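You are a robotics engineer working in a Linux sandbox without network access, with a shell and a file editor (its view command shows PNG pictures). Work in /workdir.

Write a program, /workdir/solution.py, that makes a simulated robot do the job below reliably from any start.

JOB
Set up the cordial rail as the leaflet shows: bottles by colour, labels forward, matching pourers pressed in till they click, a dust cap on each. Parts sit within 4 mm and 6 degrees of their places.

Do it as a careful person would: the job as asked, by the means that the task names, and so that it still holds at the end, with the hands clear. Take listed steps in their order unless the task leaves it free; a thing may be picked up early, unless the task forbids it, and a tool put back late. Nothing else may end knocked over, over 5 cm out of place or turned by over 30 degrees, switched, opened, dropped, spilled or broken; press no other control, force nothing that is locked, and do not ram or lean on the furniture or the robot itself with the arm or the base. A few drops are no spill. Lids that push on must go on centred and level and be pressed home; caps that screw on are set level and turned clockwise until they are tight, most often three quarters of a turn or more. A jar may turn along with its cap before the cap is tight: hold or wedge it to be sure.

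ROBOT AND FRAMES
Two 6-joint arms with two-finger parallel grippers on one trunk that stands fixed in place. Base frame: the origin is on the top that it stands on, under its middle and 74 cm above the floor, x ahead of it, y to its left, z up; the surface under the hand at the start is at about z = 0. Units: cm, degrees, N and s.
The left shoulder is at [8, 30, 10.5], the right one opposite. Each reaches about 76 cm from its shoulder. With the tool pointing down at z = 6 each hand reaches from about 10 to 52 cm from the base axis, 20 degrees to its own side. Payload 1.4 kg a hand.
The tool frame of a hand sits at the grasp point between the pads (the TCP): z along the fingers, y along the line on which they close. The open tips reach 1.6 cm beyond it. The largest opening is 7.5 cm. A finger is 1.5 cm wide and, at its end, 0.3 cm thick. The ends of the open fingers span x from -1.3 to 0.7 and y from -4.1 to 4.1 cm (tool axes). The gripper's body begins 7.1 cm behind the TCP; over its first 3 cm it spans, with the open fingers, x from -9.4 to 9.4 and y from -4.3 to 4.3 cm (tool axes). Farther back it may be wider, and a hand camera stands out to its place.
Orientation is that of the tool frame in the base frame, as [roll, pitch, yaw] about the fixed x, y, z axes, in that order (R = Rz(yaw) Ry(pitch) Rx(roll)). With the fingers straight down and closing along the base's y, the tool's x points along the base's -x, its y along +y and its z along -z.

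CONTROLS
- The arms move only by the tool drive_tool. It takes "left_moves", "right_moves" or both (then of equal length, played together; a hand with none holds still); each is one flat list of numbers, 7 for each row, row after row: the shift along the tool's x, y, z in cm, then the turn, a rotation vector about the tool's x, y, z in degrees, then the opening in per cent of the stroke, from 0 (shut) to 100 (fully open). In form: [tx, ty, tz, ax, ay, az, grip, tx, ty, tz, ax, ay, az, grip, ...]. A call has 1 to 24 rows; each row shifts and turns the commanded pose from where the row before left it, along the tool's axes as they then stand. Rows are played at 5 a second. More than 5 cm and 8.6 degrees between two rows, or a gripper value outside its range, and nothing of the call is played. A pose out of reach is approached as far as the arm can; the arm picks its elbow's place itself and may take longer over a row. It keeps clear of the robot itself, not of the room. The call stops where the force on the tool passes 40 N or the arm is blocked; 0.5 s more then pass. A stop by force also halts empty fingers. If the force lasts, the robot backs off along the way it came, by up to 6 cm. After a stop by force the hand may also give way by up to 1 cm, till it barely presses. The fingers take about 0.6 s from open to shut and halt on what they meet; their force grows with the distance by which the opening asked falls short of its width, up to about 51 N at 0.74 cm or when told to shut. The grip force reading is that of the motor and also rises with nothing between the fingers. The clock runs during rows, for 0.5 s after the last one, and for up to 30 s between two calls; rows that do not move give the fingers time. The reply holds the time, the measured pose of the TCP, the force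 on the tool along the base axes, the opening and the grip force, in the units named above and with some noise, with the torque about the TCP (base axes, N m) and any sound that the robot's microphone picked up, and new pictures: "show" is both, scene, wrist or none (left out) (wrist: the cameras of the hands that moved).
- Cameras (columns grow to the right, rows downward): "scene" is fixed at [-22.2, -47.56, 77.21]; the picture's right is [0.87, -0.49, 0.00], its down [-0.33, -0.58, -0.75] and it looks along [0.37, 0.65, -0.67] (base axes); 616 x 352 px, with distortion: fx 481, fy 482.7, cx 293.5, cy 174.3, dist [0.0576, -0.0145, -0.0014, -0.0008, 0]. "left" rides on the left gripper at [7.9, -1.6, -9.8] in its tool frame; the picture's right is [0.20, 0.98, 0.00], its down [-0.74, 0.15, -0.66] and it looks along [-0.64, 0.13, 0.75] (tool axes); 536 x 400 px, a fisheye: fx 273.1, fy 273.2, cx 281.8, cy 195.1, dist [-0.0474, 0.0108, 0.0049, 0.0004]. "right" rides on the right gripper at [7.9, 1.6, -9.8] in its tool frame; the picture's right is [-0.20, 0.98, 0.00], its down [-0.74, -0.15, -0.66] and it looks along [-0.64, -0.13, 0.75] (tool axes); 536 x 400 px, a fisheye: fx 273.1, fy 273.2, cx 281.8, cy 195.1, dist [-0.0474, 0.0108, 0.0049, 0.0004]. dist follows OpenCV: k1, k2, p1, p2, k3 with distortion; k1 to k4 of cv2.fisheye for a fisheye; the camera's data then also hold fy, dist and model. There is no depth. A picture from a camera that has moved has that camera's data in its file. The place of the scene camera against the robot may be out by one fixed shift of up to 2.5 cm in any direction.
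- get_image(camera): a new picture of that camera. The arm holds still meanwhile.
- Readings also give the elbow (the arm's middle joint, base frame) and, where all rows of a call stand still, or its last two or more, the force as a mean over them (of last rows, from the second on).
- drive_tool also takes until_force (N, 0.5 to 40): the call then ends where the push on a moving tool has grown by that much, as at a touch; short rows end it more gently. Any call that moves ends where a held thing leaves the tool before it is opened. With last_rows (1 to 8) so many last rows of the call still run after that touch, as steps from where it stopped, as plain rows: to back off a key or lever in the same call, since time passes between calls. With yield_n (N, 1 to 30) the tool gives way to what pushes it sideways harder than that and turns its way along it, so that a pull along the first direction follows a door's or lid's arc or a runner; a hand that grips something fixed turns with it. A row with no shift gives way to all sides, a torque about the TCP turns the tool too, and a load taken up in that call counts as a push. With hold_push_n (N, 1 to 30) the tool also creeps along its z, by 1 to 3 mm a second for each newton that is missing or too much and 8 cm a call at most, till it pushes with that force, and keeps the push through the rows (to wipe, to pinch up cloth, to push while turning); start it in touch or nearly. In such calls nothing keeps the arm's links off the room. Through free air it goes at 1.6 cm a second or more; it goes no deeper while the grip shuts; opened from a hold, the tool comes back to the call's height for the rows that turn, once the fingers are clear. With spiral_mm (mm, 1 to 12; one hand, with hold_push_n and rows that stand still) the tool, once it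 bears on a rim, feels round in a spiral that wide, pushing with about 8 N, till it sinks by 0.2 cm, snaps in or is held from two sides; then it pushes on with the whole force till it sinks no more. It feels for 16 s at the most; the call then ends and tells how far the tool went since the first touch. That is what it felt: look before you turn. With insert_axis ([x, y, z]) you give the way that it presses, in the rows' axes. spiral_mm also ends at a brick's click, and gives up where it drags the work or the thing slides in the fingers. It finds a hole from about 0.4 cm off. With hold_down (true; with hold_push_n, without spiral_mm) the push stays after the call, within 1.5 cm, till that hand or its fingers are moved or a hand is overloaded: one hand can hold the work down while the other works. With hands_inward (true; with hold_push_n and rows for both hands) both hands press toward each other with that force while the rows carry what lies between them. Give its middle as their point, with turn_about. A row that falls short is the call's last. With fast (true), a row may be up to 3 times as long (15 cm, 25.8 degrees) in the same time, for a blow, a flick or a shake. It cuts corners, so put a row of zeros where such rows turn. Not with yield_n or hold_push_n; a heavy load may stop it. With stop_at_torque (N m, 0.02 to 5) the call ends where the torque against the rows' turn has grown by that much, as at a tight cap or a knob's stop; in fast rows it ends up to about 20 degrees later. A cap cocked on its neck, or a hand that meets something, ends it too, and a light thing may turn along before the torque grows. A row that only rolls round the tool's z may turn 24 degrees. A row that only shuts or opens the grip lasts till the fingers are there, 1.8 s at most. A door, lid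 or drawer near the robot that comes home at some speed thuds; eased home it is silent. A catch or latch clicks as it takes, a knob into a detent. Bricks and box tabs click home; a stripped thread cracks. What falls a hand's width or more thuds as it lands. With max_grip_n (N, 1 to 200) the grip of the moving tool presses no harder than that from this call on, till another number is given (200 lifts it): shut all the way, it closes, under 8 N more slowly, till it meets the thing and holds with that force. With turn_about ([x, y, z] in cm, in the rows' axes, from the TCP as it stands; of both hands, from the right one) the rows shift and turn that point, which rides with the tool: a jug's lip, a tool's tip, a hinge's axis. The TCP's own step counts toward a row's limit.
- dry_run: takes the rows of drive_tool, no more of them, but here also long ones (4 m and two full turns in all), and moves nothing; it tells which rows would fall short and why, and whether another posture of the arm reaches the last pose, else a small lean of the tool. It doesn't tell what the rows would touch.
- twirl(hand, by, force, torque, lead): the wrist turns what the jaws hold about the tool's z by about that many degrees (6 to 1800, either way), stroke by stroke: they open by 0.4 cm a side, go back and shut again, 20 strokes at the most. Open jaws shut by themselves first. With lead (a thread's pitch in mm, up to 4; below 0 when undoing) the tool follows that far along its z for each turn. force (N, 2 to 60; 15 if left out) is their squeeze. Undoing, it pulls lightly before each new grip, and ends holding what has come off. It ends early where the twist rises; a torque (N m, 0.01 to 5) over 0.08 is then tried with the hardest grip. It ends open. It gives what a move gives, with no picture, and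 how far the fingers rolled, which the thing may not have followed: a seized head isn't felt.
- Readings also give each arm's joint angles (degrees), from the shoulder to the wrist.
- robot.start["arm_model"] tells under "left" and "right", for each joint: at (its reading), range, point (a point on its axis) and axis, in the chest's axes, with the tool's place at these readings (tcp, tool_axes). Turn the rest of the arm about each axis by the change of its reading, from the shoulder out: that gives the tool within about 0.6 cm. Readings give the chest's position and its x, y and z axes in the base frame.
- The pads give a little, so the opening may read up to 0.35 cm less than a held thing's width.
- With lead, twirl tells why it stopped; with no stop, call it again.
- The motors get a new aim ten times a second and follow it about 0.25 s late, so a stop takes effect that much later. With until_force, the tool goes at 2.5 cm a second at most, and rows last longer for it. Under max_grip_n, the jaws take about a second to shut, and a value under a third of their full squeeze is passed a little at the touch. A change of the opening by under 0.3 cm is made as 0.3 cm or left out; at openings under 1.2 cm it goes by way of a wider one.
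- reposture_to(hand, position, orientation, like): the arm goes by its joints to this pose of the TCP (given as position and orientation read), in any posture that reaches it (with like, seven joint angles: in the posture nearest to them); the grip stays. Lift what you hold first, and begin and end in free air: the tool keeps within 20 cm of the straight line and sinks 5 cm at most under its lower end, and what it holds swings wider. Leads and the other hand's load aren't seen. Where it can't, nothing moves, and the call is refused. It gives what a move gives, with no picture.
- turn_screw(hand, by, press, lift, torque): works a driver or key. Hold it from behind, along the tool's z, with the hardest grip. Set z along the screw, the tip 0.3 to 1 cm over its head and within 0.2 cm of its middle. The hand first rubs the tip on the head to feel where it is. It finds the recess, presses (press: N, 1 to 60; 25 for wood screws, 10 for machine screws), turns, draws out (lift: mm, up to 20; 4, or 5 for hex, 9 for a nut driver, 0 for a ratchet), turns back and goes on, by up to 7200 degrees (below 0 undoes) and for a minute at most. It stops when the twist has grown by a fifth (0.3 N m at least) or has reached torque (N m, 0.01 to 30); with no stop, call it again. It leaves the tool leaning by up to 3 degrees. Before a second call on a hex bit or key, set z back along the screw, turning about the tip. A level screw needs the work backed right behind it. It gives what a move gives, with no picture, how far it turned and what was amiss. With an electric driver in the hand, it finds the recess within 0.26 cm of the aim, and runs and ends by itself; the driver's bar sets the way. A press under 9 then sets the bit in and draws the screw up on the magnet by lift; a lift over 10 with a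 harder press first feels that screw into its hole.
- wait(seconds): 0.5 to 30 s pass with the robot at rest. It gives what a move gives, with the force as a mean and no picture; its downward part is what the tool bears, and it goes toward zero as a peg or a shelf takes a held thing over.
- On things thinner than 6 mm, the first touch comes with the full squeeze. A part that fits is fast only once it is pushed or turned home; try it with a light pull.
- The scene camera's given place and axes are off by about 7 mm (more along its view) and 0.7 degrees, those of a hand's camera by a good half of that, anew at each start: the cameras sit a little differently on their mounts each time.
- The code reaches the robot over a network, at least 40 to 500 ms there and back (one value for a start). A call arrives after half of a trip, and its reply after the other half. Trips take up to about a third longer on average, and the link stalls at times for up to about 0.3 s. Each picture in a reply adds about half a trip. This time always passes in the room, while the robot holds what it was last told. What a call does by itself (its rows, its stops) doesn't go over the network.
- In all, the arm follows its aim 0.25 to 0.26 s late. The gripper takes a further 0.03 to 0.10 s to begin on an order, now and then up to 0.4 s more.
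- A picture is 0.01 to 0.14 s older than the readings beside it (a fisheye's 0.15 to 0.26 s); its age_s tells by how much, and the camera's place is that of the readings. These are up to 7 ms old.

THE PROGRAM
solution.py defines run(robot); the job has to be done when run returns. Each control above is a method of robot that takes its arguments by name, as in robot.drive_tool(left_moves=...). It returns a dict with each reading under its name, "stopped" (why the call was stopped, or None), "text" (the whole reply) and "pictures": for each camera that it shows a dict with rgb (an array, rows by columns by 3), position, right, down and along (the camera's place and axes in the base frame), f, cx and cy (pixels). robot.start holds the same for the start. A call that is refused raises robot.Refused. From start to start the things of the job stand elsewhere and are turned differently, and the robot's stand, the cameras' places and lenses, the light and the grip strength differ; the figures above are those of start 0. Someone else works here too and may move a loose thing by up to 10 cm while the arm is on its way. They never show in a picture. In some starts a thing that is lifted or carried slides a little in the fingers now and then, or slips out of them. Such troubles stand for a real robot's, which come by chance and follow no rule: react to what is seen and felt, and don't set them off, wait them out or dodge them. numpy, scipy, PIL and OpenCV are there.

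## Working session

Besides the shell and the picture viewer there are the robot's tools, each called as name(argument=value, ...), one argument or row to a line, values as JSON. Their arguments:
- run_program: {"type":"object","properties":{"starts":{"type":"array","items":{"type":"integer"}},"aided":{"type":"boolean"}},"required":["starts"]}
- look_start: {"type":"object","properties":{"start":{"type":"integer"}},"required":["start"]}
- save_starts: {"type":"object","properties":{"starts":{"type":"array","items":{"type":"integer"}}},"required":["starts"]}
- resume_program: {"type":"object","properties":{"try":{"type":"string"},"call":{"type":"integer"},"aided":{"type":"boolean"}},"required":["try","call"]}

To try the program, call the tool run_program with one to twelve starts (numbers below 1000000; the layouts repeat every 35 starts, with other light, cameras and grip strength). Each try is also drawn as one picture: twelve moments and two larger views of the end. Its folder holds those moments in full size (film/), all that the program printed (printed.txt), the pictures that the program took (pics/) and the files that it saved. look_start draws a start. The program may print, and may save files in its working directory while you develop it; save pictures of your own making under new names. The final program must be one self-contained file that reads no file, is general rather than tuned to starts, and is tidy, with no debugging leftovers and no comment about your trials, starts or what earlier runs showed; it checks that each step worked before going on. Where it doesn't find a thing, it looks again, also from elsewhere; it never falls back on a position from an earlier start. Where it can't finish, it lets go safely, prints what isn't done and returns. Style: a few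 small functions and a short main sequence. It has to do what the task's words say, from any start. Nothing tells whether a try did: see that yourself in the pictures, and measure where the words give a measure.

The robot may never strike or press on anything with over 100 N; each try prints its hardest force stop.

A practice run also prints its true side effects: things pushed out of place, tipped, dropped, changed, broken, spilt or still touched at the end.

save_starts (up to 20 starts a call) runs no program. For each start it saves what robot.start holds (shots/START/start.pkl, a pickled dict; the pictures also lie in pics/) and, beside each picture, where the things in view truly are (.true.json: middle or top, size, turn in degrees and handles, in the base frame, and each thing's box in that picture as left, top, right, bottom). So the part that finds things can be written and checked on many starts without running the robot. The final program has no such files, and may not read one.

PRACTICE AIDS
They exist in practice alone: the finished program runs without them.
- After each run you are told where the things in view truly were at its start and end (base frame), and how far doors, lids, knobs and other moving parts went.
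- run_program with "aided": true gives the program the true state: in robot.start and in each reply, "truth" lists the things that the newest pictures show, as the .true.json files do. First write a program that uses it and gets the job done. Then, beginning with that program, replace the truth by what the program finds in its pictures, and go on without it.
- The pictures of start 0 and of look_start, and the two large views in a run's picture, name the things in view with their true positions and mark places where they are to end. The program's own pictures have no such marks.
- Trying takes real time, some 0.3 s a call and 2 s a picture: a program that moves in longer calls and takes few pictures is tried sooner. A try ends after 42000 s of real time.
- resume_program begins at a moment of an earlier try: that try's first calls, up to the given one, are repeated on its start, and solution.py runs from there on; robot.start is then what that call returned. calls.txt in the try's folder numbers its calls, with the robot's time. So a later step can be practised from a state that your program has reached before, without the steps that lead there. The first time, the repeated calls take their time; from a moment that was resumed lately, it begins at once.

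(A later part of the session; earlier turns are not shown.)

View /workdir/tmp/m.png

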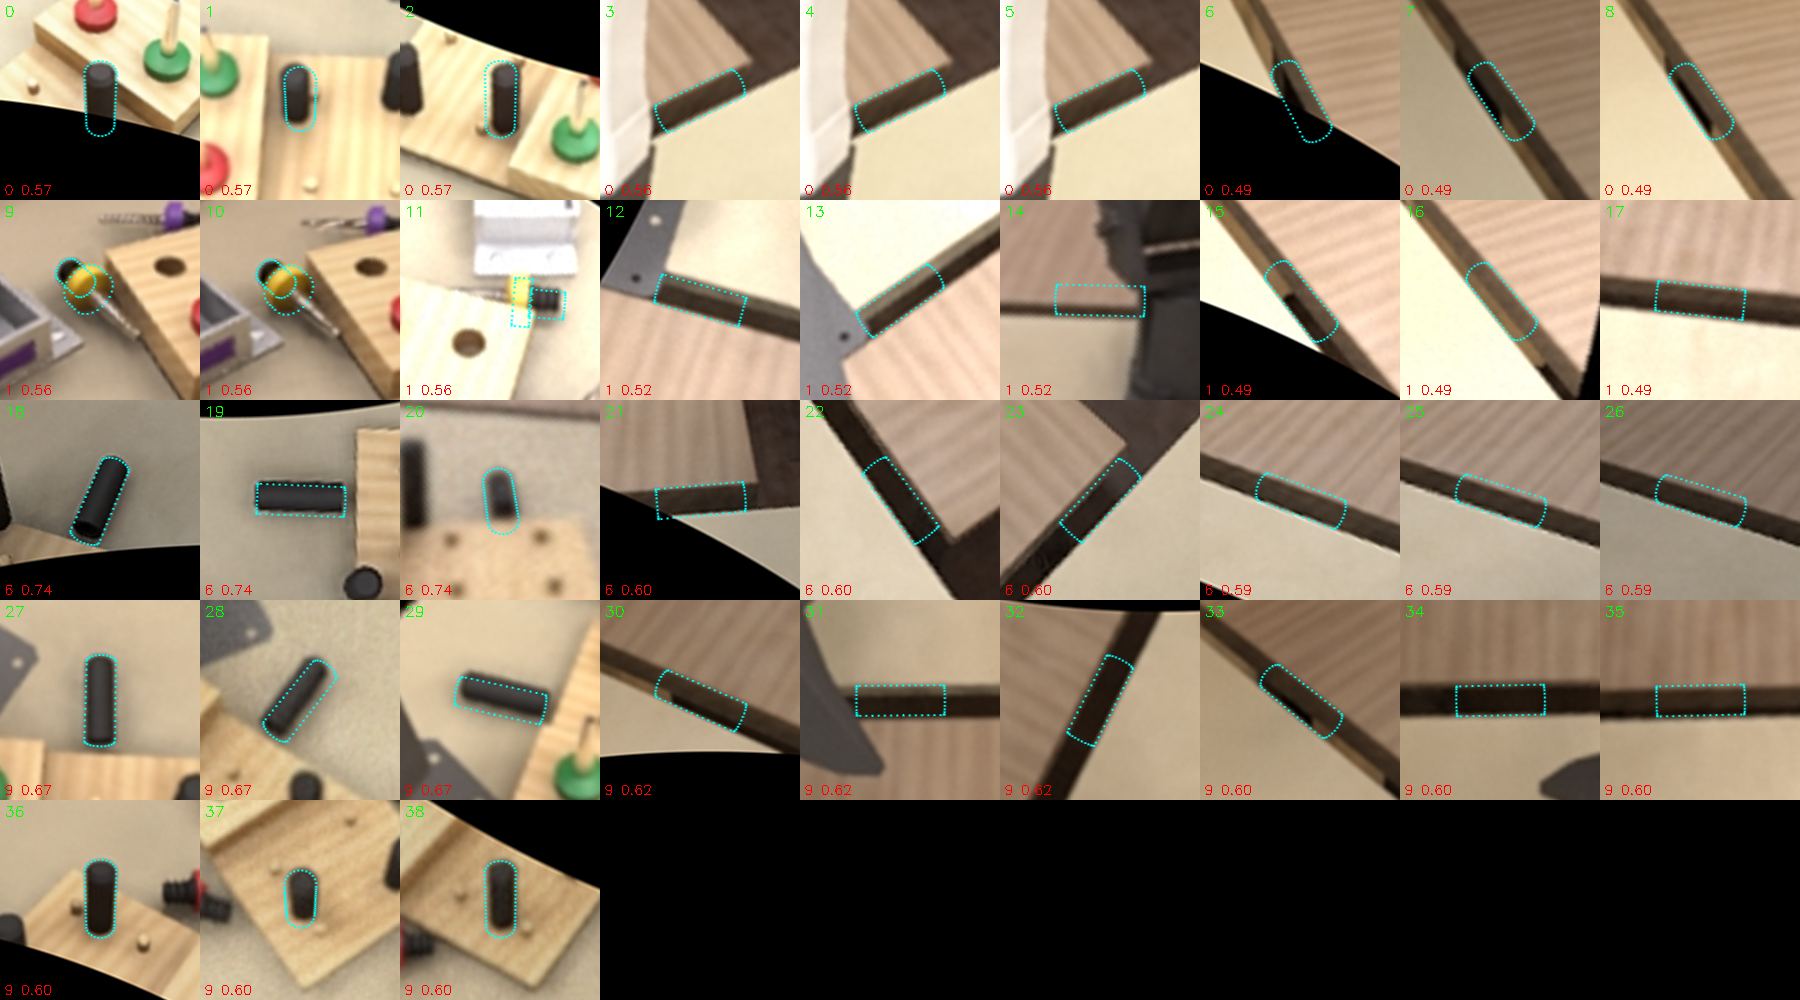

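```bash
cd /workdir && cat p/a_geom.py
```

```text
"""Sets up the cordial rail: bottles by colour, labels forward, pourers pressed in, a dust cap on each.

Units are cm, degrees and N. Poses are 4 x 4 matrices; most functions also take stacks of them.
"""
from dataclasses import dataclass, field, replace
from functools import partial
from itertools import combinations, product

import cv2
import numpy as np
from numpy.linalg import inv, norm
from scipy import sparse
from scipy.optimize import least_squares
from scipy.sparse.csgraph import dijkstra
from scipy.spatial.distance import cdist
from scipy.spatial.transform import Rotation

X, Y, Z = 0, 1, 2
UP = np.array([0.0, 0.0, 1.0])


class Setback(Exception):
    """A step did not work out; it may be tried again."""


# ---------------------------------------------------------------- geometry

def shift(x=0.0, y=0.0, z=0.0):
    offset = np.stack(np.broadcast_arrays(x, y, z), -1)
    pose = np.tile(np.eye(4), offset.shape[:-1] + (1, 1))
    pose[..., :3, 3] = offset
    return pose


def turn(axis, angle):
    pose = np.tile(np.eye(4), np.shape(angle) + (1, 1))
    j, k = (axis + 1) % 3, (axis + 2) % 3
    pose[..., j, j] = pose[..., k, k] = np.cos(np.radians(angle))
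    pose[..., k, j] = np.sin(np.radians(angle))
    pose[..., j, k] = -pose[..., k, j]
    return pose


def nudge(step):
    """The pose that a shift and a rotation vector lead to."""
    pose = shift(*np.moveaxis(step[..., :3], -1, 0))
    pose[..., :3, :3] = Rotation.from_rotvec(step[..., 3:], degrees=True).as_matrix()
    return pose


def twist(pose):
    """Shift and rotation vector of a pose: the inverse of nudge."""
    return np.concatenate([pose[..., :3, 3], Rotation.from_matrix(pose[..., :3, :3]).as_rotvec(degrees=True)], -1)


def apply(pose, points):
    return np.atleast_2d(points) @ np.swapaxes(pose[..., :3, :3], -1, -2) + pose[..., None, :3, 3]


def unit(vectors):
    return vectors / (norm(vectors, axis=-1, keepdims=True) + 1e-12)


def angle_of(y, x):
    return np.degrees(np.arctan2(y, x))


def wrap(angle):
    return (angle + 180) % 360 - 180


def grid(*axes):
    """All combinations of the given values, one flat array for each axis."""
    return [values.ravel() for values in np.meshgrid(*axes, indexing="ij")]


@dataclass
class Solid:
    """A box about its pose whose sides are grown by a radius: with no width and depth, a cylinder."""
    pose: np.ndarray
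    half: tuple
    radius: float = 0.0

    def distance(self, points):
        out = np.abs((points - self.pose[:3, 3]) @ self.pose[:3, :3]) - self.half
        side = np.hypot(np.maximum(out[..., 0], 0), np.maximum(out[..., 1], 0)) - self.radius
        return np.where((side > 0) & (out[..., 2] > 0), np.hypot(side, out[..., 2]), np.maximum(side, out[..., 2]))

    def hides(self, points, eye):
        """Whether it stands, taken as a box, between points and an eye."""
        start, way = (points - self.pose[:3, 3]) @ self.pose[:3, :3], (eye - points) @ self.pose[:3, :3] + 1e-9
        half = (self.half + np.array([0.9, 0.9, 0]) * self.radius) * np.sign(way)
        return ((-half - start) / way).max(-1).clip(0.01) < ((half - start) / way).min(-1).clip(None, 1)


def pointing(origin, direction):
    x, y, z = np.moveaxis(direction, -1, 0)
    return shift(*np.moveaxis(origin, -1, 0)) @ turn(Z, angle_of(y, x)) @ turn(Y, angle_of(np.hypot(x, y), z))


def rod(start, end, radius):
    span = np.subtract(end, start)
    return Solid(pointing(start + span / 2, span), (0, 0, norm(span) / 2), radius)


# ---------------------------------------------------------------- kinematics

BASES = {"left": np.array([6.0, 30.0, 10.5]), "right": np.array([6.0, -30.0, 10.5])}
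SHOULDER, UPPER, FORE, WRIST, HAND, CRANK, BEND = 2.0, 26.4, 25.22, 7.4, 16.6, 4.4, 13.76
LOWEST = np.array([-146.0, -86.0, 22.0, -88.0, -80.0, -117.0])
HIGHEST = np.array([170.0, 116.0, 172.0, 88.0, 80.0, 117.0])
JOINT_AXES = (Z, Y, Y, Y, X, Z)
LINK_WEIGHTS = ((1, (0, 0, UPPER / 2), 12.8), (2, (0, 0, FORE / 2), 8.8), (3, (0, 0, WRIST), 4.9), (5, (0.3, 0, 7), 8.8))


def links(base, joints):
    """The frames of the six joints and, last, that of the tool."""
    q = np.moveaxis(joints, -1, 0)
    steps = (shift(*base), shift(SHOULDER), shift(z=UPPER), shift(z=FORE), shift(z=WRIST), np.eye(4))
    frames = [np.eye(4)]
    for step, axis, angle in zip(steps, JOINT_AXES, (q[0], q[1], q[2] - BEND, q[3] + BEND, q[4], q[5])):
        frames.append(frames[-1] @ step @ turn(axis, angle))
    return frames[1:] + [frames[-1] @ shift(CRANK, 0, HAND)]


def joints_for(base, tool):
    """Joint angles that put the tool at a pose; NaN where it is too far."""
    x, y, z = np.moveaxis(apply(tool, (-CRANK, 0, -HAND))[..., 0, :] - base, -1, 0)
    swing = (angle_of(y, x) + 168) % 360 - 168
    hand = turn(Z, -swing) @ tool
    dip = (np.arctan2(hand[..., 0, 2], hand[..., 2, 2]) + 1) % (2 * np.pi) - 1
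    out, up = np.hypot(x, y) - SHOULDER - WRIST * np.sin(dip), z - WRIST * np.cos(dip)
    cosine = (out ** 2 + up ** 2 - UPPER ** 2 - FORE ** 2) / (2 * UPPER * FORE)
    elbow = np.arccos(np.where(np.abs(cosine) < 1, cosine, np.nan))
    lean = np.arctan2(out, up) - np.arctan2(FORE * np.sin(elbow), UPPER + FORE * cosine)
    return np.stack([swing, np.degrees(lean), np.degrees(elbow) + BEND, np.degrees(dip - lean - elbow) - BEND,
                     -np.degrees(np.arcsin(np.clip(hand[..., 1, 2], -1, 1))),
                     angle_of(hand[..., 1, 0], hand[..., 1, 1])], -1)


def torques(frames, point, force):
    """Joint torques (N m) from a force at a point."""
    return np.stack([(np.cross(point - frame[..., :3, 3], force) * frame[..., :3, axis]).sum(-1)
                     for frame, axis in zip(frames, JOINT_AXES)], -1) / 100


def sag(joints, load=0.0):
    """How far the links hang beyond their motors, through play and flex, with a weight in the hand."""
    frames = links(np.zeros(3), joints)
    torque = sum(torques(frames, apply(frames[link], middle)[..., 0, :], -weight * UP) * (np.arange(6) <= link)
                 for link, middle, weight in LINK_WEIGHTS + ((6, (0, 0, 0), load),))
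    play = np.tanh(torque / (1, 0.5, 0.5, 0.1, 0.1, 0.1)) * (0, 0.21, 0.2, 0.27, 0.19, 0.19)
    return play + torque * (0, 0.04, 0.04, 0.17, 0.17, 0.17)


def body_balls(name, gap):
    """Balls (x, y, z, radius) that fill the upper arm, the forearm and the hand, by their frame's index."""
    fingers = [(x, side * (gap / 2 + radius), z, radius) for side in (-1, 1)
               for z, back, front, radius, count in ((1.45, -0.7, 0.45, 0.15, 2), (0.7, -1.25, 0.55, 0.2, 3),
                                                     (-0.2, -1.9, 0.6, 0.28, 3), (-1.4, -2.9, 0.7, 0.45, 3),
                                                     (-2.8, -4.1, 0.75, 0.8, 3), (-4.5, -5.9, 0.8, 1.25, 3),
                                                     (-6.3, -8.7, 0.9, 1.4, 4))
               for x in np.linspace(back + radius, front - radius, count)]
    plate = [(x, y, -8.7, 1.9) for x in (-7.9, -4.2, -0.5) for y in (-2.9, 0, 2.9)]
    side = np.sign(MOUNTS[name][Y, 3])
    camera = [(8.7, 1.75 * side, -10.7, 2.1), (5, side, -11.2, 1.7), (1.5, 0, -11.2, 1.8)]
    return {1: np.array([(0, 0, z, 4.2) for z in np.linspace(8, UPPER, 5)]),
            2: np.array([(-5 * (1 - z / FORE), 0, z, 4.0) for z in np.linspace(2, FORE, 6)]),
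            6: np.array(fingers + plate + camera + [(-CRANK, 0, z, 3.6) for z in (-12, -15.5, -19)])}


# ---------------------------------------------------------------- cameras

MOUNTS = {"left": shift(7.87, -1.45, -9.75) @ turn(Z, 78.35) @ turn(X, -41.07),
          "right": shift(7.99, 1.62, -9.74) @ turn(Z, 101.75) @ turn(X, -41.07)}


def project(lens, points):
    """Pixels of points that are given in the frame of a hand's fisheye camera."""
    off_axis = np.hypot(points[..., 0], points[..., 1]) + 1e-9
    angle = np.arctan2(off_axis, points[..., 2])
    scale = angle * np.polyval([*lens["dist"][::-1], 1], angle ** 2) / off_axis
    return points[..., :2] * scale[..., None] * (lens["f"], lens["fy"]) + (lens["cx"], lens["cy"])


def sight_lines(lens, pixels):
    """Unit vectors through pixels, in the camera's frame."""
    flat = (np.asarray(pixels, float) - (lens["cx"], lens["cy"])) / (lens["f"], lens["fy"])
    bent = angle = norm(flat, axis=-1, keepdims=True) + 1e-9
    for _ in range(6):
        angle = bent / np.polyval([*lens["dist"][::-1], 1], angle ** 2)
    return np.concatenate([flat / bent * np.sin(angle), np.cos(angle)], -1)
```

```bash
cd /workdir && cat p/b_arm.py p/c_view.py p/x_tap.py p/x_survey.py
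```

```text
# ---------------------------------------------------------------- moving an arm

FRICTION = np.array([0.35, 0.85, 1.0, 1.1, 0.8, 0.85])
STIFFNESS = np.radians([80, 80, 80, 10, 10, 10])
EFFORT = np.array([1, 1, 1, 0.6, 0.5, 0.3])
STROKE = 7.5
RANDOM = np.random.default_rng(0)


def between(start, end, step):
    """Joint angles from one posture to another, without the first, in steps of about the given size."""
    return np.linspace(start, end, int(norm((end - start) * EFFORT) / step) + 2)[1:]


class Arm:
    """One arm. Its motors are what the robot reads; its joints are where the links really stand."""

    def __init__(self, robot, name, bench):
        self.robot, self.name, self.bench = robot, name, bench
        self.set_errors(np.zeros(15))
        self.heading, self.trim = np.zeros(6), np.zeros(6)
        self.opening, self.held, self.load = STROKE, None, 0.0
        self.lens = robot.start["pictures"][name]
        self.read(robot.start)
        self.aim, self.first_bent, self.first_position = self.motors, self.bent, robot.start[name + "_position"]
        self.command = links(BASES[name], self.aim)[-1]

    def set_errors(self, errors):
        """Takes on six joint offsets, the shift and turn of the camera on its mount, and the shift of the base."""
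        self.errors, self.offsets = errors, errors[:6]
        self.mount, self.base = MOUNTS[self.name] @ nudge(errors[6:12]), BASES[self.name] + errors[12:]

    def read(self, reply):
        roll, pitch, yaw = reply[self.name + "_orientation"]
        tool = shift(*reply[self.name + "_position"]) @ turn(Z, yaw) @ turn(Y, pitch) @ turn(X, roll)
        self.motors = joints_for(BASES[self.name], tool)
        self.gap = reply[self.name + "_finger_gap"]
        self.force = np.array(reply.get(self.name + "_mean force", reply[self.name + "_force"]))
        self.reply = reply

    @property
    def bent(self):
        return self.motors + sag(self.motors, self.load) - self.heading * (0.16, 0, 0, 0, 0, 0)

    @property
    def joints(self):
        return self.bent + self.offsets

    @property
    def tool(self):
        return links(self.base, self.joints)[-1]

    def solve(self, tools):
        """Joint angles for tool poses; NaN where they are out of reach."""
        joints = joints_for(self.base, tools)
        inside = (joints - self.offsets > LOWEST) & (joints - self.offsets < HIGHEST)
        return np.where(inside.all(-1, keepdims=True), joints, np.nan)

    def play(self, aims, **options):
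        """Sends motor angles as rows of tool steps. Tells whether they were all played."""
        for first in range(0, len(aims), 24):
            chunk = np.vstack([self.aim, aims[first:first + 24]])
            tools = links(BASES[self.name], chunk)[-1]
            steps = twist(inv(tools[:-1]) @ tools[1:])
            rows = np.c_[steps, np.full(len(steps), 100 * self.opening / STROKE)]
            self.read(self.robot.drive_tool(**{self.name + "_moves": rows.ravel().tolist()}, **options))
            self.aim = chunk[-1]
            if self.reply["stopped"]:
                self.aim, self.trim = self.motors, np.zeros(6)
                return False
        return True

    def follow(self, path, **options):
        """Moves through closely spaced joint angles, leading each motor by its friction."""
        goals = path - self.offsets - sag(path - self.offsets, self.load)
        goals[:, 0] += 0.16 * self.heading[0]
        reached, aims = self.motors, []
        for goal in goals:
            moving = np.abs(goal - reached) > 0.1
            self.heading = np.where(moving, np.sign(goal - reached), self.heading)
            reached = np.where(moving, goal, reached)
            aims.append(reached + self.heading * FRICTION + self.trim)
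        return self.play(np.vstack([between(a, b, 2.6) for a, b in zip([self.aim] + aims, aims + aims[-1:])]), **options)

    def take_command(self):
        """Makes the commanded pose a known one, as rows only move it by steps."""
        tool = links(BASES[self.name], self.motors)[-1]
        angles = Rotation.from_matrix(tool[:3, :3]).as_euler("xyz", degrees=True)
        self.aim = self.motors
        self.read(self.robot.reposture_to(hand=self.name, position=tool[:3, 3].tolist(), orientation=angles.tolist()))

    def look(self):
        rgb = self.robot.get_image(camera=self.name)["pictures"][self.name]["rgb"]
        return rgb


# ---------------------------------------------------------------- pictures and self-calibration

FINGERTIPS = np.array([(0.48, -3.96, 1.6), (0.48, 3.96, 1.6)])
FINGER = np.array([(0.4, 0, 1.6), (0.4, 0.25, 1.6), (-0.55, 0, 1.6), (-2.9, 0, -1.5), (-9, 0.3, -6.6),
                   (0.9, 0.3, -7), (0.8, 2.5, -4.7), (0.9, 2.6, -7)])
SPREADS = np.array([0.35, 0.35, 0.35, 3, 2, 2] + [0.4] * 3 + [0.3] * 3 + [3] * 3)
PLAY = np.array([0.18, 0.15, 0.08, 0.12, 0.18, 0.2])


def sample(image, pixels):
    """Values of an image at pixels; zero outside it."""
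    flat = np.nan_to_num(pixels, nan=-9).reshape(-1, 2).astype(np.float32)
    rows = np.pad(flat, ((0, 256 - len(flat) % 256), (0, 0))).reshape(-1, 256, 2)
    values = cv2.remap(image, rows, None, cv2.INTER_LINEAR).reshape(-1, *image.shape[2:])
    return values[:len(flat)].reshape(pixels.shape[:-1] + image.shape[2:]).astype(np.float32)


def open_pixels(arm, gap):
    """Marks the pixels of a hand's camera that neither the hand nor the rim of the lens covers."""
    mask = np.zeros(arm.lens["rgb"].shape[:2], np.uint8)
    cv2.circle(mask, (round(arm.lens["cx"]), round(arm.lens["cy"])), round(1.03 * arm.lens["f"]), 1, -1)
    parts = [(FINGER + (0, gap / 2, 0)) * (1, side, 1) for side in (-1, 1)]
    for corners in parts + [np.array(list(product((-9.4, 0.5), (-5, 5), (-6.3, -14))))]:
        points = np.vstack([np.linspace(a, b, 5) for a, b in combinations(corners, 2)])
        cv2.fillConvexPoly(mask, cv2.convexHull(project(arm.lens, apply(inv(arm.mount), points)).round().astype(np.int32)), 0)
    return cv2.erode(mask, np.ones((7, 7), np.uint8))


class View:
    """A picture of a hand's camera and the posture that it was taken in."""

    def __init__(self, arm, rgb):
        self.arm, self.rgb, self.bent, self.gap = arm, rgb, arm.bent, arm.gap
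        self.features = self.tints = None
        self.place(np.zeros(6))

    def place(self, play):
        self.play = play
        self.tool = links(self.arm.base, self.bent + self.arm.offsets + play)[-1]
        self.pose = self.tool @ self.arm.mount
        self.eye = self.pose[:3, 3]
        self.open = open_pixels(self.arm, self.gap)

    def pixels(self, points):
        return project(self.arm.lens, (points - self.eye) @ self.pose[:3, :3])

    def sees(self, points, solids=(), pixels=None):
        seen = sample(self.open, self.pixels(points) if pixels is None else pixels) > 0
        for solid in solids:
            seen &= ~solid.hides(points, self.eye)
        return seen


def find_fingertips(views):
    """The pixels of the two open fingertips: the ends of what stays dark in all pictures of one hand."""
    warmth = np.sort([view.rgb @ np.float32([1.2, 0, -0.5]) for view in views], 0)[-5:].mean(0)
    fine = cv2.resize(warmth[110:260, 150:410].clip(0, 255).astype(np.uint8), None, fx=4, fy=4, interpolation=cv2.INTER_CUBIC)
    tips = []
    for left in (0, 520):
        half = fine[:, left:left + 520]
        _, dark = cv2.threshold(half, 0, 1, cv2.THRESH_BINARY_INV | cv2.THRESH_OTSU)
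        _, labels, stats, _ = cv2.connectedComponentsWithStats(dark)
        rows, columns = np.nonzero(labels == 1 + stats[1:, cv2.CC_STAT_AREA].argmax())
        end = rows < rows.min() + 6
        tips.append((150 + (left + columns[end].mean() - 1.5) / 4, 110 + (rows[end].mean() - 5) / 4))
    return np.array(tips)


def features(view):
    if view.features is None:
        sift = cv2.SIFT_create(contrastThreshold=0.02, enable_precise_upscale=True)
        spots, marks = sift.detectAndCompute(cv2.cvtColor(view.rgb, cv2.COLOR_RGB2GRAY), cv2.erode(view.open, np.ones((9, 9))))
        marks = np.zeros((0, 128), np.float32) if marks is None else unit(np.sqrt(marks))
        view.features = sight_lines(view.arm.lens, np.reshape([spot.pt for spot in spots], (-1, 2))), marks
    return view.features


def matches(views):
    """Rows of two pictures' numbers and the sight lines on which they see the same spot."""
    rows = []
    for i, j in combinations(range(len(views)), 2):
        (lines_i, marks_i), (lines_j, marks_j) = features(views[i]), features(views[j])
        if min(len(marks_i), len(marks_j)) < 10:
            continue
        unlike = 1 - marks_i @ marks_j.T
        partner, nearest = unlike.argmin(1), np.partition(unlike, 1, 1)
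        sure = (nearest[:, 0] < 0.5 * nearest[:, 1]) & (unlike.argmin(0)[partner] == np.arange(len(partner)))
        pairs = np.c_[lines_i, lines_j[partner]][sure & (norm(lines_i - lines_j[partner], axis=1) > 0.01)]
        if len(pairs) >= 10:
            rows.append(np.c_[np.tile((i, j), (len(pairs), 1)), pairs][::len(pairs) // 60 + 1])
    return np.vstack(rows)


def slopes(function, values):
    """The value of a function and its derivatives by the last axis of its argument."""
    value = function(values)
    return value, np.stack([(function(values + step) - value) / 1e-4 for step in np.eye(values.shape[-1]) * 1e-4], -1)


def camera_poses(views, errors):
    """Where the cameras stood, given joint offsets, mount errors and a base shift for each picture."""
    bases = np.array([BASES[view.arm.name] for view in views]) + errors[:, 12:]
    tools = links(bases.T, np.array([view.bent for view in views]) + errors[:, :6])[-1]
    return tools @ np.array([MOUNTS[view.arm.name] for view in views]) @ nudge(errors[:, 6:12])


def sight_misses(views, pairs, errors):
    """By how many pixels matching sight lines miss each other; errors are given for each picture as first and as second."""
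    first, second = (camera_poses(views, part)[pairs[:, k].astype(int)] for k, part in enumerate(np.hsplit(errors, 2)))
    a, b = np.einsum("nij,nj->ni", first[:, :3, :3], pairs[:, 2:5]), np.einsum("nij,nj->ni", second[:, :3, :3], pairs[:, 5:])
    apart = first[:, :3, 3] - second[:, :3, 3]
    across_a, across_b = np.cross(apart, a), np.cross(apart, b)
    return views[0].arm.lens["f"] * (across_a * b).sum(1) / np.sqrt((across_a ** 2 + across_b ** 2).sum(1) + 1e-3)


def doubts(arm, errors):
    """How badly errors suit their usual sizes, the fingertips' pixels and the first readings, which are right."""
    tips = project(arm.lens, apply(inv(MOUNTS[arm.name] @ nudge(errors[6:12])), FINGERTIPS)) - arm.tip_pixels
    first = links(BASES[arm.name] + errors[12:], arm.first_bent + errors[:6])[-1][:3, 3] - arm.first_position
    return np.r_[errors / SPREADS, tips.ravel() / 0.8, first / 0.25]


def calibrate(arms, views, pairs=None):
    """Fits the errors of the arms, and the play of their joints in each picture, so that matching sight lines meet."""
    pairs, owners = matches(views) if pairs is None else pairs, np.array([arms.index(view.arm) for view in views])
    count = len(arms) * len(SPREADS)
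    spread = sparse.hstack([sparse.kron(np.eye(len(arms))[owners], np.eye(len(SPREADS))),
                            sparse.kron(np.eye(len(views)), np.eye(len(SPREADS), 6))]).tocsr()
    columns = (pairs[:, :2, None].astype(int) * len(SPREADS) + np.arange(len(SPREADS))).ravel()
    rows = np.repeat(np.arange(len(pairs)), 2 * len(SPREADS))
    values, play = np.r_[np.ravel([arm.errors for arm in arms]), np.zeros(6 * len(views))], np.tile(PLAY, len(views))
    for tolerance in (30, 15, 8, 5, 3, 2, 1.5, 1, 1, 1):
        miss, slope = slopes(lambda errors: sight_misses(views, pairs, errors), np.tile((spread @ values).reshape(len(views), -1), 2))
        slope = sparse.csr_matrix((slope.ravel(), (rows, columns)), (len(pairs), spread.shape[0])) @ spread
        doubt, steep = zip(*(slopes(partial(doubts, arm), arm.errors) for arm in arms), (values[count:] / play, np.diag(1 / play)))
        steep, weighed = sparse.block_diag(steep), slope.T.multiply((tolerance / (tolerance ** 2 + miss ** 2)) ** 2)
        values -= np.linalg.solve((weighed @ slope + steep.T @ steep).toarray(), weighed @ miss + steep.T @ np.concatenate(doubt))
        for arm, errors in zip(arms, np.split(values[:count], len(arms))):
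            arm.set_errors(errors.copy())
    for view, play in zip(views, values[count:].reshape(-1, 6)):
        view.place(play)
    return miss

import pickle
class Tap:
    def __init__(s,robot):
        s.r=robot; s.start=robot.start; s.Refused=robot.Refused; s.log=[('start',{},s.strip(robot.start))]; s.notes=[]
    def strip(s,r):
        return {k:({c:{a:b for a,b in p.items() if a!='rgb'} for c,p in v.items()} if k=='pictures' else v) for k,v in r.items()}
    def __getattr__(s,n):
        def f(**k):
            r=getattr(s.r,n)(**k); s.log.append((n,k,s.strip(r))); return r
        return f
    def note(s,*a): s.notes.append((len(s.log)-1,)+a)
def fine(path):
    out=[path[0]]
    for b in path[1:]:
        a=out[-1]; n=1
        while True:
            P=np.linspace(a,b,n+1); T=links(np.zeros(3),P)[-1]; s=twist(inv(T[:-1])@T[1:])
            if norm(s[:,:3],axis=1).max()<4.8 and norm(s[:,3:],axis=1).max()<8.4: break
            n+=1
        out+=list(P[1:])
    return np.array(out[1:])
def follow(self,path):
    goals = path - self.offsets - sag(path - self.offsets, self.load)
    reached, aims = self.motors, []
    for goal in goals:
        moving = np.abs(goal - reached) > 0.1
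        self.heading = np.where(moving, np.sign(goal - reached), self.heading)
        reached = np.where(moving, goal, reached)
        aims.append(reached + self.heading * FRICTION + self.trim)
    m=self.motors
    ok=self.play(fine([self.aim]+aims+aims[-1:]))
    self.robot.note('move',self.name,m,goals[-1],self.aim,self.motors,self.heading,len(path))
    if not ok: print('STOP',self.reply['stopped'])
Arm.follow=follow
def run(robot):
    robot=Tap(robot)
    try:
        arms=[Arm(robot,n,None) for n in BASES]
        def go(a,q): a.trim=np.zeros(6); a.follow(fine([a.joints,np.array(q,float)]))
        def snap(a): a.look(); robot.note('view',a.name,a.motors,a.heading,a.gap)
        for a in arms:
            x,y,_=a.tool[:3,3]; go(a,a.solve(shift(x,y,23)@turn(Y,155))); a.take_command()
            s=np.sign(a.base[1]); go(a,[60*s,-30,80,60,0,0])
        for a in arms:
            s=np.sign(a.base[1])
            for post,az in (((-40,103,80,0,-15),(95,60,25,-10,-45,-75)),((-27,100,78,25,-105),(-35,10,55,100,135)),((-22,92,70,-28,108),(75,30,-15,-60))):
                for z in az:
                    q=np.array([z,*post])*[s,1,1,1,s,s]; go(a,q); snap(a)
                    for k in range(2):
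                        a.trim=a.aim-a.motors-a.heading*FRICTION; a.follow(q[None])
            go(a,[60*s,-30,80,60,0,0])
        robot.get_image(camera='scene')
    finally: pickle.dump((robot.log,robot.notes),open('log.pkl','wb'))
```

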